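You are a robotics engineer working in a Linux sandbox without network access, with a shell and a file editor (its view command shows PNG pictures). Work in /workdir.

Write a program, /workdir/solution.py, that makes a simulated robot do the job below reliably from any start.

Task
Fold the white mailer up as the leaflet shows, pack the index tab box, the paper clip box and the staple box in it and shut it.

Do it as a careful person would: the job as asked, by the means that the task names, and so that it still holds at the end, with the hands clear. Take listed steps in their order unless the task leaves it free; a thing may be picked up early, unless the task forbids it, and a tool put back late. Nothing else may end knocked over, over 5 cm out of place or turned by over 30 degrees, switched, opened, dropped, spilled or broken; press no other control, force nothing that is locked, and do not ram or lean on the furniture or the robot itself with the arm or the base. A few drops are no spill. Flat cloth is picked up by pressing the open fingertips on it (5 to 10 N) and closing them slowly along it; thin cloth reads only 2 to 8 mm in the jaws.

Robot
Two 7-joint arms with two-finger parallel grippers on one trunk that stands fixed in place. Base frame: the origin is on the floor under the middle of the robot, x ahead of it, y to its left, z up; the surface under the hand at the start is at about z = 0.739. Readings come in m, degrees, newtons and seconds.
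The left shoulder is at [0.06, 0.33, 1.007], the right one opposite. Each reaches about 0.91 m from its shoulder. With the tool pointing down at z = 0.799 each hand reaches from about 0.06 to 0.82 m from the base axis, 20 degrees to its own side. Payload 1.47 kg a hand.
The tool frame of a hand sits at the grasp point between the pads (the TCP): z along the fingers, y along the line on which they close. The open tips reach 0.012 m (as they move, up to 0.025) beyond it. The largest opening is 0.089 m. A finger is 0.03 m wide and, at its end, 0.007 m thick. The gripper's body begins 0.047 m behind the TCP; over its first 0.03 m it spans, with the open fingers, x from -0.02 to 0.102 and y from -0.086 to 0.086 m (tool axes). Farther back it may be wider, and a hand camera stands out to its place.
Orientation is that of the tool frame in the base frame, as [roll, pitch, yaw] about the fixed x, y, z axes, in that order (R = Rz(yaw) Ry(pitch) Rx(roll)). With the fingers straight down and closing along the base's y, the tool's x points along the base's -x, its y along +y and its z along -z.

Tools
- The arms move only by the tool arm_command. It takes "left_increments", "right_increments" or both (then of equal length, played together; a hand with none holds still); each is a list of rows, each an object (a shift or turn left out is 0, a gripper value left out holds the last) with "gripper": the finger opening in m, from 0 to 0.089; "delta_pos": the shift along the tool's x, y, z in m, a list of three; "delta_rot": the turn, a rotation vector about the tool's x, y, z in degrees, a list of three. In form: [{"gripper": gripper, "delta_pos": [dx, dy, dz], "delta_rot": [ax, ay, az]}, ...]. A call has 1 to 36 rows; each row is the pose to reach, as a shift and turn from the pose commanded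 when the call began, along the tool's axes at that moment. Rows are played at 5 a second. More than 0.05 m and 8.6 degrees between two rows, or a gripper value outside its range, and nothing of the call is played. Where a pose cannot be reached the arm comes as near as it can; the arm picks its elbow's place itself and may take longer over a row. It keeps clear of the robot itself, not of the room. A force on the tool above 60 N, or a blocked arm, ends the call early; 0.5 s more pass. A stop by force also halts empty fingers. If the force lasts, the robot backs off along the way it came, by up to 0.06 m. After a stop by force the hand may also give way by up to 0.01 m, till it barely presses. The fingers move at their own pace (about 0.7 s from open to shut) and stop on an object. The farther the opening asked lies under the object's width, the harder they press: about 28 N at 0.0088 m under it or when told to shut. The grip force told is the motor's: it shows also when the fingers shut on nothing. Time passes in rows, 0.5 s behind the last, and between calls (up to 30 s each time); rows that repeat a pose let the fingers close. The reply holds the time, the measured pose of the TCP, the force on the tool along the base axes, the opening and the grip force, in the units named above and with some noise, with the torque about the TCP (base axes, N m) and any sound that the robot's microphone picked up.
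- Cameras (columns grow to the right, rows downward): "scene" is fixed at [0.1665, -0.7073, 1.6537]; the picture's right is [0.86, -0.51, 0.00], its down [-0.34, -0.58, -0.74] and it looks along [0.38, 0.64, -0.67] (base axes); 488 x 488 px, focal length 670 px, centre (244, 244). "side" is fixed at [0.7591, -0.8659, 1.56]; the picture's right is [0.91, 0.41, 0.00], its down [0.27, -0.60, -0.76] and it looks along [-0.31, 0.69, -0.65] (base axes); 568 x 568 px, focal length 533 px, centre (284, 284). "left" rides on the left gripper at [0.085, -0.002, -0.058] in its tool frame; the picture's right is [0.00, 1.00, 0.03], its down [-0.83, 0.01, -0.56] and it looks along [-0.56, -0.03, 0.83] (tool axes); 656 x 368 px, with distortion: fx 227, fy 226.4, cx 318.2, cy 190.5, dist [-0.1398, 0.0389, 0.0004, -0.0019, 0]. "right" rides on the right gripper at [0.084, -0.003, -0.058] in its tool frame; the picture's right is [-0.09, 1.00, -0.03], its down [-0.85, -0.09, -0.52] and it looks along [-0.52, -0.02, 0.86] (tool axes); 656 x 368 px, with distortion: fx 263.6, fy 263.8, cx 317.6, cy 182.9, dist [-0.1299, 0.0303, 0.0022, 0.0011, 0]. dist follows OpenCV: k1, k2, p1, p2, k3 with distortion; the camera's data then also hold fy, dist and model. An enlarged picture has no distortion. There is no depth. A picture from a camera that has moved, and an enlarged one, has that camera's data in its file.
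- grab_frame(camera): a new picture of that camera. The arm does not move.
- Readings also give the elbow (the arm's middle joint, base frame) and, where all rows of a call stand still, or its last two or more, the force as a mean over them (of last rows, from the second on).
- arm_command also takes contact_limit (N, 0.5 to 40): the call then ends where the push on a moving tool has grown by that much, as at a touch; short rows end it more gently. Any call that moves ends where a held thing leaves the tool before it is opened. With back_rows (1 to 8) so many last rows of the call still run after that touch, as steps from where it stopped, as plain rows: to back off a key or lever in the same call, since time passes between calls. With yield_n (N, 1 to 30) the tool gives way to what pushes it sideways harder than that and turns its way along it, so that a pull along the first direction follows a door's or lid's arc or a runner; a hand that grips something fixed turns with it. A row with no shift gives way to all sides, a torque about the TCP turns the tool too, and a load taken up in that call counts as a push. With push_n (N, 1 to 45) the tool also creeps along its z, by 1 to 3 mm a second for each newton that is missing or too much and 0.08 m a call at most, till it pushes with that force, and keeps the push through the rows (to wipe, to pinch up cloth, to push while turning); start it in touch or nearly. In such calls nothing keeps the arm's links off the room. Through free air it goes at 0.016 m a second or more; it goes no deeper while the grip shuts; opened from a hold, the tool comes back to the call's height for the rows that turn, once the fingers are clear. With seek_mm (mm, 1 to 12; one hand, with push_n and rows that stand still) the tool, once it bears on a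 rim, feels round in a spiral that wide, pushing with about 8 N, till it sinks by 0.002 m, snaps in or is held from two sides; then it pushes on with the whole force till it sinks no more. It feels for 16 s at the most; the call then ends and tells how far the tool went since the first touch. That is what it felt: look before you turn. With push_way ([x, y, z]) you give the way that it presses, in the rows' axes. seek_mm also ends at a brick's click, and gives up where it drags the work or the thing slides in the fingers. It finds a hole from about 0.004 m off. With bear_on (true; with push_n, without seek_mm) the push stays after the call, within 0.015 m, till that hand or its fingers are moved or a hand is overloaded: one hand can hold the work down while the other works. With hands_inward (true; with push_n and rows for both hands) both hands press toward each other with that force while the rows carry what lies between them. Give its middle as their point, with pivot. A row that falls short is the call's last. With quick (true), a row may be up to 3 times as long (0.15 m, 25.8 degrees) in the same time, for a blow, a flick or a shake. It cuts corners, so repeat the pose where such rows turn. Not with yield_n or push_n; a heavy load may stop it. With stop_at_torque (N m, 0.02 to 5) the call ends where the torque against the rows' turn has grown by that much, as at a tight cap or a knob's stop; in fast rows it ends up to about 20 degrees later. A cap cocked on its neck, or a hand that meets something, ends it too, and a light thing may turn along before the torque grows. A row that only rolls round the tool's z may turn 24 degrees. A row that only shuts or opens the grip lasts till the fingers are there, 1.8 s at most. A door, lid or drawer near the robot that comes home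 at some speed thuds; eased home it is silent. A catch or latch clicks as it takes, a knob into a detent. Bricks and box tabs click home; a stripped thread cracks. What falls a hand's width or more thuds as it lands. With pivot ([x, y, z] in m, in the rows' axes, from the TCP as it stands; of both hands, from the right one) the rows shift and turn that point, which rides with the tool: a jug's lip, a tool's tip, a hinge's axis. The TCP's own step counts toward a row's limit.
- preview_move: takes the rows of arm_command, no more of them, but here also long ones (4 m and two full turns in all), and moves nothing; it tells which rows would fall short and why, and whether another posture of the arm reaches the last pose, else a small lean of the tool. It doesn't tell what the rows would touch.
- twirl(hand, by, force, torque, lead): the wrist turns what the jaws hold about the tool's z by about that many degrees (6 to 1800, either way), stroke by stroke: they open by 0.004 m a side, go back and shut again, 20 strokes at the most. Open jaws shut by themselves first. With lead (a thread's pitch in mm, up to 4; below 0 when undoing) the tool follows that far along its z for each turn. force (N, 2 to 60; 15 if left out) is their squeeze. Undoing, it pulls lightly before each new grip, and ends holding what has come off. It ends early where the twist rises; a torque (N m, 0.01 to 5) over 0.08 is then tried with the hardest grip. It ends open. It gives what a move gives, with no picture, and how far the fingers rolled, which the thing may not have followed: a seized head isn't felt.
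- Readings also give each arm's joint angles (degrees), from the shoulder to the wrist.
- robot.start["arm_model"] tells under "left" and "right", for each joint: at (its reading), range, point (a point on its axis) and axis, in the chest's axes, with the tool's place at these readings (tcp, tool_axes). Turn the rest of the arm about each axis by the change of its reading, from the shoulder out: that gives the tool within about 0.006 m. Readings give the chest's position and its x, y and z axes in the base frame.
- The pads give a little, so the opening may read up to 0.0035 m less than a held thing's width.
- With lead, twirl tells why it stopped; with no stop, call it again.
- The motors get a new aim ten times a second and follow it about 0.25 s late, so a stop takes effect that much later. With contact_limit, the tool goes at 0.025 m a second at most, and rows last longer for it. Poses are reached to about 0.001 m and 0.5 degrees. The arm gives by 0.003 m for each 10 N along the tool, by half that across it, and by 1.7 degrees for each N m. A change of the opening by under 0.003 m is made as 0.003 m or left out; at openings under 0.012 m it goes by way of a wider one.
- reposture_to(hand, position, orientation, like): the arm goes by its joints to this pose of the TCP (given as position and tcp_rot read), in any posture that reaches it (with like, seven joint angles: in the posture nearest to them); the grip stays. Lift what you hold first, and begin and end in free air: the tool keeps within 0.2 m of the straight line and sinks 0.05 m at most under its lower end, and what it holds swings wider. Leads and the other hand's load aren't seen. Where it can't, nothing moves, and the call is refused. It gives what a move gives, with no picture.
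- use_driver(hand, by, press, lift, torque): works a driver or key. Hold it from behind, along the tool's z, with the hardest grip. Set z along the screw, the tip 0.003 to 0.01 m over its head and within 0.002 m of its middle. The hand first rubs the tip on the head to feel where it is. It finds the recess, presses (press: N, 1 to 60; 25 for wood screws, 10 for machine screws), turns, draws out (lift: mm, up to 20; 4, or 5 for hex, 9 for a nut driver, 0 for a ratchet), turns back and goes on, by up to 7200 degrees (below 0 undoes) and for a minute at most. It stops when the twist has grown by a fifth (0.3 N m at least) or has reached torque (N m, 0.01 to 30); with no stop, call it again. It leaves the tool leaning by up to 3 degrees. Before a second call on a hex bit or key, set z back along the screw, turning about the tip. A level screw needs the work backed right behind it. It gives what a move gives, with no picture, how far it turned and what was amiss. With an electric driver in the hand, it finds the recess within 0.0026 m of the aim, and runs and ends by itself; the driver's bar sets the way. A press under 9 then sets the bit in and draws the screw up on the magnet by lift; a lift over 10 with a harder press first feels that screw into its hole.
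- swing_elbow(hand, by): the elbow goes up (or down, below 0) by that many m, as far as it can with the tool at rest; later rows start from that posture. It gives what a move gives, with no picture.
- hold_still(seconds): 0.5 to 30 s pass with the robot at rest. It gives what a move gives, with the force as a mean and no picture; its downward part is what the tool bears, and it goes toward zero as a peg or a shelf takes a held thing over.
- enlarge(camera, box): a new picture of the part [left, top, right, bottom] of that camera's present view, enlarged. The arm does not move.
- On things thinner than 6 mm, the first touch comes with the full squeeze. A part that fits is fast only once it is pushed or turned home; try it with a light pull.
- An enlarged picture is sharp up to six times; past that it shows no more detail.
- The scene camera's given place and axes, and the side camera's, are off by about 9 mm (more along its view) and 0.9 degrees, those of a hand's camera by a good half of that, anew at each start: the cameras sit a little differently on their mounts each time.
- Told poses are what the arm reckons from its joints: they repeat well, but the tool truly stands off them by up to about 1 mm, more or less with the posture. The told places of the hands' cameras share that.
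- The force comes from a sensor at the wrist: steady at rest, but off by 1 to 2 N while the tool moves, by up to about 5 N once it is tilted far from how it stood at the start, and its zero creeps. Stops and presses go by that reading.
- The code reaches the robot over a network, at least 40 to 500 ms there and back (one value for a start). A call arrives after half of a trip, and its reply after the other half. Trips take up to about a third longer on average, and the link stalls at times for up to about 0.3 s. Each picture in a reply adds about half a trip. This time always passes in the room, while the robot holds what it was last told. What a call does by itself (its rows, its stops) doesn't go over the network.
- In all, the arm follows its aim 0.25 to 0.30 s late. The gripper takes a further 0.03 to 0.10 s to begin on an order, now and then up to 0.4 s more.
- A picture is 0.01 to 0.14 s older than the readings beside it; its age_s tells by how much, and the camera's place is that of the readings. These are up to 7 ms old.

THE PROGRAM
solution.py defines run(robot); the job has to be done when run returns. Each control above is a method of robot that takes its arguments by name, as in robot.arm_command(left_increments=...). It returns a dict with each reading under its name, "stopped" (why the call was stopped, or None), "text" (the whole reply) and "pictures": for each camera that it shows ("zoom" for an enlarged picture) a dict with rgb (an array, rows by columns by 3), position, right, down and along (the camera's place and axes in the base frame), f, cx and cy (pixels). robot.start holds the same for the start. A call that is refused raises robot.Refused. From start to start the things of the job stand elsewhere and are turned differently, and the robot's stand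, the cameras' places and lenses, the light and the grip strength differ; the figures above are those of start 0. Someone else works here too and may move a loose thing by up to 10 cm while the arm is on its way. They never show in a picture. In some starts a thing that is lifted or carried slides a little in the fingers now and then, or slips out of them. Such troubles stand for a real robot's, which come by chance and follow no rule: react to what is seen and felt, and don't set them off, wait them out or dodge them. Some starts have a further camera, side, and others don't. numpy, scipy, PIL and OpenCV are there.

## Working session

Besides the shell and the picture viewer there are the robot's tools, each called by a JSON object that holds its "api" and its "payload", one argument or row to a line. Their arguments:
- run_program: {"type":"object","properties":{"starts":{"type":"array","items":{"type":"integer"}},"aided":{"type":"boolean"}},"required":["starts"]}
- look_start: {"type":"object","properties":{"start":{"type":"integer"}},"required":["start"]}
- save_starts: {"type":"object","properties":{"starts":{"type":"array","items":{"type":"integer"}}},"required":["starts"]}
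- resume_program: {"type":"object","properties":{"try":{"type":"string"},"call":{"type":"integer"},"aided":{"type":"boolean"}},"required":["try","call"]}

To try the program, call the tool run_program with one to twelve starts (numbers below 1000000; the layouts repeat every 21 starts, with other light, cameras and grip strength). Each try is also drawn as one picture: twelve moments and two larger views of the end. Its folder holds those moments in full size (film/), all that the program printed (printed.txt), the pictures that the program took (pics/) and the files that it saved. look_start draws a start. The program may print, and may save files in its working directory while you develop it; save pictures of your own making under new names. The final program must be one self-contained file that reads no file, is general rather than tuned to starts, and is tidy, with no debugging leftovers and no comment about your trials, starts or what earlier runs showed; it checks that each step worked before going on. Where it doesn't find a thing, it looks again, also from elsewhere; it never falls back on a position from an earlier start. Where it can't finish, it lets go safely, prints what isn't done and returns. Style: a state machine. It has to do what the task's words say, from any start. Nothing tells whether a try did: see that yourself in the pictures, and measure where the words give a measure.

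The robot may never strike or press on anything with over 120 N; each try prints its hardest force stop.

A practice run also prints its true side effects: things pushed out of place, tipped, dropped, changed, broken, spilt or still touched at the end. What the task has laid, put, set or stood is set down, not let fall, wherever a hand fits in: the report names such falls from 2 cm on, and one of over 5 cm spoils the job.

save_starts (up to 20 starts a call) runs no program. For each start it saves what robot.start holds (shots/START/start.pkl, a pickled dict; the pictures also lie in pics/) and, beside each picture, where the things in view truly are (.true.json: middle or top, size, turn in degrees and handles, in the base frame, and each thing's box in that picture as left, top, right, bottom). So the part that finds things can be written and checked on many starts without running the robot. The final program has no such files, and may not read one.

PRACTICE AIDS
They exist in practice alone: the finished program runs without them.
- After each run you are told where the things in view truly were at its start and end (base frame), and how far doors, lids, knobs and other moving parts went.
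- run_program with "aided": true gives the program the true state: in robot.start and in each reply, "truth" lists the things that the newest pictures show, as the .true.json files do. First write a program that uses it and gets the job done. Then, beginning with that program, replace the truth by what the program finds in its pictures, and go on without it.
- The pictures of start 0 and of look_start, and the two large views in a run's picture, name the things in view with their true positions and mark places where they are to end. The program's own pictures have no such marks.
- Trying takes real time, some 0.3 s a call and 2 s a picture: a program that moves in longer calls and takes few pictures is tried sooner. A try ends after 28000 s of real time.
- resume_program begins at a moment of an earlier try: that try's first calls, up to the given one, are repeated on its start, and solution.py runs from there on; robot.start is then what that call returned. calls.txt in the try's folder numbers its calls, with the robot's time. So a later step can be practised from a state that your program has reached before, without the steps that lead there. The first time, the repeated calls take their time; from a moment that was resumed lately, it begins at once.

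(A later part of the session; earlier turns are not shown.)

View /tmp/m.png

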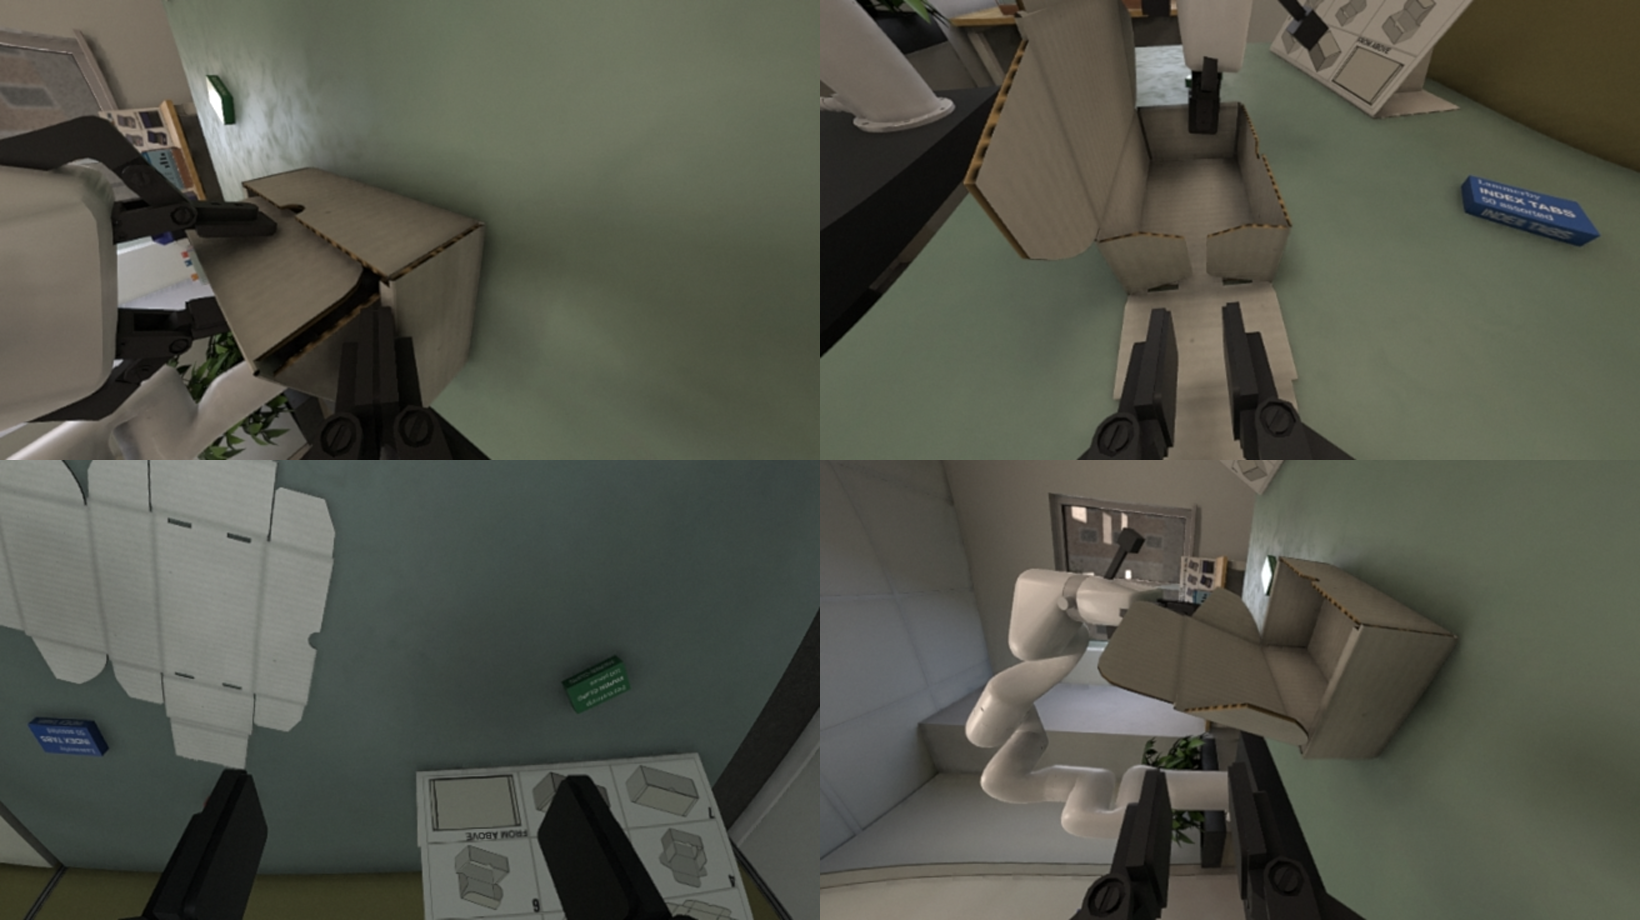

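```bash
cd /workdir && ls && cat src/a_base.py
```

```text
__pycache__
dev
pics
runs
shots
solution.py
src
start0
"""Fold the white mailer up, pack the three small boxes in it and shut it.

Lengths are in metres, angles in degrees, forces in newtons. The mailer frame has its origin on
the desk under the middle of the base panel, y towards the lid and z up. The work is done with
the lid towards the robot, so that the left hand serves side +1 (+x) and the right hand side -1.
"""
from collections import namedtuple
from itertools import product

import cv2
import numpy as np
from scipy.optimize import least_squares
from scipy.spatial.transform import Rotation

X, Y, UP = np.eye(3)
SIDES = (1, -1)
Pose = namedtuple('Pose', 'p R g')      # place and axes of the TCP, finger opening


class Failure(Exception):
    """A step did not work."""


# ---------------------------------------------------------------- geometry

def sin(a):
    return np.sin(np.radians(a))


def cos(a):
    return np.cos(np.radians(a))


def bearing(v):
    return np.degrees(np.arctan2(v[1], v[0]))


def wrap(a):
    return (a + 180) % 360 - 180


def norm(v):
    return np.linalg.norm(v, axis=-1)


def unit(v):
    return np.asarray(v, float) / norm(v)[..., None]


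def rot(axis, a):
    x, y, z = axis
    K = np.array([[0, -z, y], [z, 0, -x], [-y, x, 0]])
    return np.eye(3) + sin(a) * K + (1 - cos(a)) * K @ K


def from_rotvec(v):
    return Rotation.from_rotvec(v, degrees=True).as_matrix()


def to_rotvec(R):
    return Rotation.from_matrix(R).as_rotvec(degrees=True)


def hand_axes(camera, lean=0, towards=0):
    """Fingers down, camera at one bearing, the wrist leaning towards another."""
    return rot([-sin(towards), cos(towards), 0], lean) @ rot(UP, camera) @ np.diag([1., -1, -1])


def mirror(side, R):
    """Tool axes that are given for side +1, for either side."""
    return R if side > 0 else np.diag([-1., 1, 1]) @ R @ np.diag([1., -1, 1])


# ---------------------------------------------------------------- the robot

FINGER = np.array([0.0155, 0.0055])     # half width and thickness of a fingertip
WIDEST = 0.089


def tip_length(g):
    """How far the fingertips stand beyond the TCP at this opening."""
    return np.sqrt(0.055 ** 2 - (g / 2 - 0.009) ** 2) - 0.03


def hand_blocks(g):
    """Low and high corners of boxes, in the tool frame, that cover a hand."""
    tip, half = tip_length(g), g / 2
    blocks = [((-0.024, -0.05, -0.08), (0.024, 0.05, -0.045)), ((-0.056, -0.052, -0.3), (0.042, 0.052, -0.077))]
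    for side in SIDES:
        for x, y0, y1, z0, z1 in ((0.018, half - 0.002, half + 0.014, tip - 0.04, tip + 0.002),
                                  (0.018, half - 0.008, half + 0.026, tip - 0.062, tip - 0.036),
                                  (0.018, 0, 0.054 + 0.38 * g, -0.08, tip - 0.056)):
            y0, y1 = sorted((side * y0, side * y1))
            blocks.append(((-x, y0, z0), (x, y1, z1)))
    return np.array(blocks)


class Arm:
    """An arm's model, its latest readings and the pose that it was last told."""
    STIFFNESS = np.array([1800, 1500, 900, 900, 1000, 900, 800.])

    def __init__(self, name, start):
        self.name = name
        self.model = start['arm_model'][name]
        self.chest = np.array(start['chest position'])
        self.shoulder = self.chest + self.model['point'][0]
        self.mount = np.zeros(6)        # how the camera truly sits: shift and turn in its own axes
        self.bearing_on = False
        self.read(start)
        self.aim = self.pose._replace(g=min(max(self.pose.g, 0), WIDEST))
        self.trust = 1

    def read(self, reply):
        R = Rotation.from_euler('xyz', reply[self.name + '_tcp_rot'], degrees=True).as_matrix()
        self.pose = Pose(np.array(reply[self.name + '_position']), R, reply[self.name + '_opening'])
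        self.force = np.array(reply[self.name + '_ft_force'])
        self.joints = reply[self.name + '_joint angles']

    def forget_aim(self):
        self.aim = self.pose._replace(g=self.aim.g)
        self.trust = 0

    def settle(self):
        """In free air the measured pose scatters about the commanded one."""
        self.trust = 1 if norm(self.pose.p - self.aim.p) > 0.003 else min(self.trust + 1, 4)
        turn = from_rotvec(to_rotvec(self.pose.R @ self.aim.R.T) / self.trust)
        self.aim = Pose(self.aim.p + (self.pose.p - self.aim.p) / self.trust, turn @ self.aim.R, self.aim.g)

    def tip(self):
        return self.pose.p + self.pose.R[:, 2] * tip_length(self.pose.g)

    def shifted(self, by, g=None):
        return Pose(self.aim.p + by, self.aim.R, self.aim.g if g is None else g)

    def forward(self, joints):
        """The tool's place, its axes and the Jacobian."""
        R, t, points, axes = np.eye(3), self.chest, [], []
        for point, axis, at, q in zip(self.model['point'], unit(self.model['axis']), self.model['at'], joints):
            points.append(R @ point + t)
            axes.append(R @ axis)
            turn = rot(axis, q - at)
            R, t = R @ turn, t + R @ (point - turn @ point)
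        p = R @ self.model['tcp'] + t
        return p, R @ np.transpose(self.model['tool_axes']), np.c_[np.cross(axes, p - points), axes].T

    def posture(self, pose):
        """Joint angles for a pose, with the elbow straight up."""
        way = bearing(pose.p - 0.25 * pose.R[:, 2] - self.shoulder)
        q = np.array([way * self.model['axis'][0][2], 15, 0, 110, 0, 60, 0])
        for _ in range(80):
            p, R, J = self.forward(q)
            J[:, 2] = 0
            miss = np.r_[pose.p - p, np.radians(to_rotvec(pose.R @ R.T))]
            step = np.degrees(J.T @ np.linalg.solve(J @ J.T + 1e-4 * np.eye(6), miss))
            q += step / max(1, abs(step).max() / 17)
        return wrap(q)

    def strain(self, pose):
        """Distance from shoulder to wrist, and the wrist's roll, that a pose calls for."""
        x, y, z = (pose.p - 0.247 * pose.R[:, 2] - self.shoulder) @ pose.R
        return np.hypot(np.hypot(x, y) - 0.076, z), abs(bearing((x, y)))

    def reaches(self, pose):
        stretch, roll = self.strain(pose)
        return 0.2 < stretch < 0.642 and roll < 150

    def give(self, force):
        """The shift of the aim that makes the tool press with this force."""
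        J = self.forward(self.joints)[2][:3]
        return (J / self.STIFFNESS) @ J.T @ force + 0.00026 * np.asarray(force)

    def lean_and_roll(self, pose):
        """Tool axes as a lean and a bearing that never winds the camera past the shoulder."""
        axis = np.cross(-UP, pose.R[:, 2])
        lean = axis / max(norm(axis), 1e-9) * bearing((-pose.R[2, 2], norm(axis)))
        outwards = bearing(pose.p - 0.2 * pose.R[:, 2] - self.shoulder)
        return np.r_[lean[:2], outwards + wrap(bearing(from_rotvec(-lean) @ pose.R[:, 0]) - outwards)]

    def leg(self, a, b, count):
        """So many poses on the way from a to b."""
        u, v = self.lean_and_roll(a), self.lean_and_roll(b)
        poses = []
        for t in np.arange(1, count + 1) / count:
            w = u + (v - u) * t
            poses.append(Pose(a.p + (b.p - a.p) * t, from_rotvec([w[0], w[1], 0]) @ hand_axes(w[2]), b.g))
        return poses

    def rows_for(self, a, b, step):
        count = int(norm(b.p - a.p) / step) + 1
        while True:
            poses = [a] + self.leg(a, b, count)
            turn = max(norm(to_rotvec(p.R.T @ q.R)) for p, q in zip(poses, poses[1:]))
            if turn < 8.3:
                return count
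            count = max(count + 1, int(count * turn / 8.3))


class Hands:
    """Moves both arms through poses in the base frame."""

    def __init__(self, robot):
        self.robot = robot
        self.arms = {1: Arm('left', robot.start), -1: Arm('right', robot.start)}
        self.heard = ''

    def __getitem__(self, side):
        return self.arms[side]

    def take(self, reply):
        for arm in self.arms.values():
            arm.read(reply)
        self.heard += reply['text'].partition('heard')[2].partition('\n')[0]
        return reply

    def play(self, ways, step=0.03, carrying=False, **limits):
        """Go through the poses of each side's way, in time with each other. True after a touch."""
        length = max(len(way) for way in ways.values())
        ways = {self[side]: list(way) + [way[-1]] * (length - len(way)) for side, way in ways.items()}
        while any(ways.values()):
            rows = {arm: [arm.aim] for arm in ways}
            for goals in zip(*ways.values()):
                count = max(arm.rows_for(rows[arm][-1], goal, step) for arm, goal in zip(ways, goals))
                for arm, goal in zip(ways, goals):
                    rows[arm] += arm.leg(rows[arm][-1], goal, count)
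            reply = self.command({arm: way[1:37] for arm, way in rows.items()}, limits)
            done = 37
            if reply['stopped']:
                if 'left the tool' in reply['text']:
                    if carrying:
                        raise Failure('it slipped out of the fingers')
                    done = int(reply['text'].split('stopped in row ')[1].split()[0].strip(':'))
                elif 'contact_limit' in limits:
                    return True
                else:
                    raise Failure('an arm was stopped: %s' % reply['stopped'])
            ways = {arm: way[done:] for arm, way in rows.items()}
        return False

    def command(self, rows, limits):
        increments = {}
        for arm, poses in rows.items():
            p0, R0, _ = arm.aim
            increments[arm.name + '_increments'] = [
                dict(delta_pos=((p - p0) @ R0).tolist(), delta_rot=to_rotvec(R0.T @ R).tolist(),
                     gripper=float(np.clip(g, 0, WIDEST))) for p, R, g in poses]
        reply = self.take(self.robot.arm_command(**increments, **limits))
        for arm, poses in rows.items():
            arm.aim, arm.bearing_on = poses[-1], 'bear_on' in limits
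            if reply['stopped'] or 'push_n' in limits or 'now the measured' in reply['text']:
                arm.forget_aim()
        return reply

    def go(self, side, *poses, **options):
        return self.play({side: poses}, **options)

    def fly(self, ways, **options):
        """A quick move that ends in free air."""
        self.play(ways, step=0.045, **options)
        for side in ways:
            self[side].settle()

    def unwind(self, side, pose):
        """Go to a pose high above the desk and take the plain posture there."""
        arm = self[side]
        try:
            self.take(self.robot.reposture_to(
                hand=arm.name, position=pose.p.tolist(), like=arm.posture(pose).tolist(),
                orientation=Rotation.from_matrix(pose.R).as_euler('xyz', degrees=True).tolist()))
            arm.forget_aim()
        except self.robot.Refused:
            pass
        self.fly({side: [pose]})

    def bear_down(self, side, force):
        """Press down from where the hand is, and go on pressing."""
        arm = self[side]
        way = unit(arm.give(-UP)) @ arm.aim.R
        self.go(side, *[arm.aim] * 6, push_n=force, push_way=way.tolist(), bear_on=True)

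    def lift_off(self, side, height=0.03):
        """Take the load off the hand without dragging, then raise it."""
        arm = self[side]
        unload = arm.give(arm.force)
        self.go(side, arm.shifted(unload), arm.shifted(unload + UP * height))
        arm.settle()

    def look(self, *sides):
        views = []
        for side in sides:
            name = self[side].name
            picture = self.robot.grab_frame(camera=name)['pictures'][name]
            views.append(View(picture, self[side].mount, [arm.pose for arm in self.arms.values()]))
        return views
```

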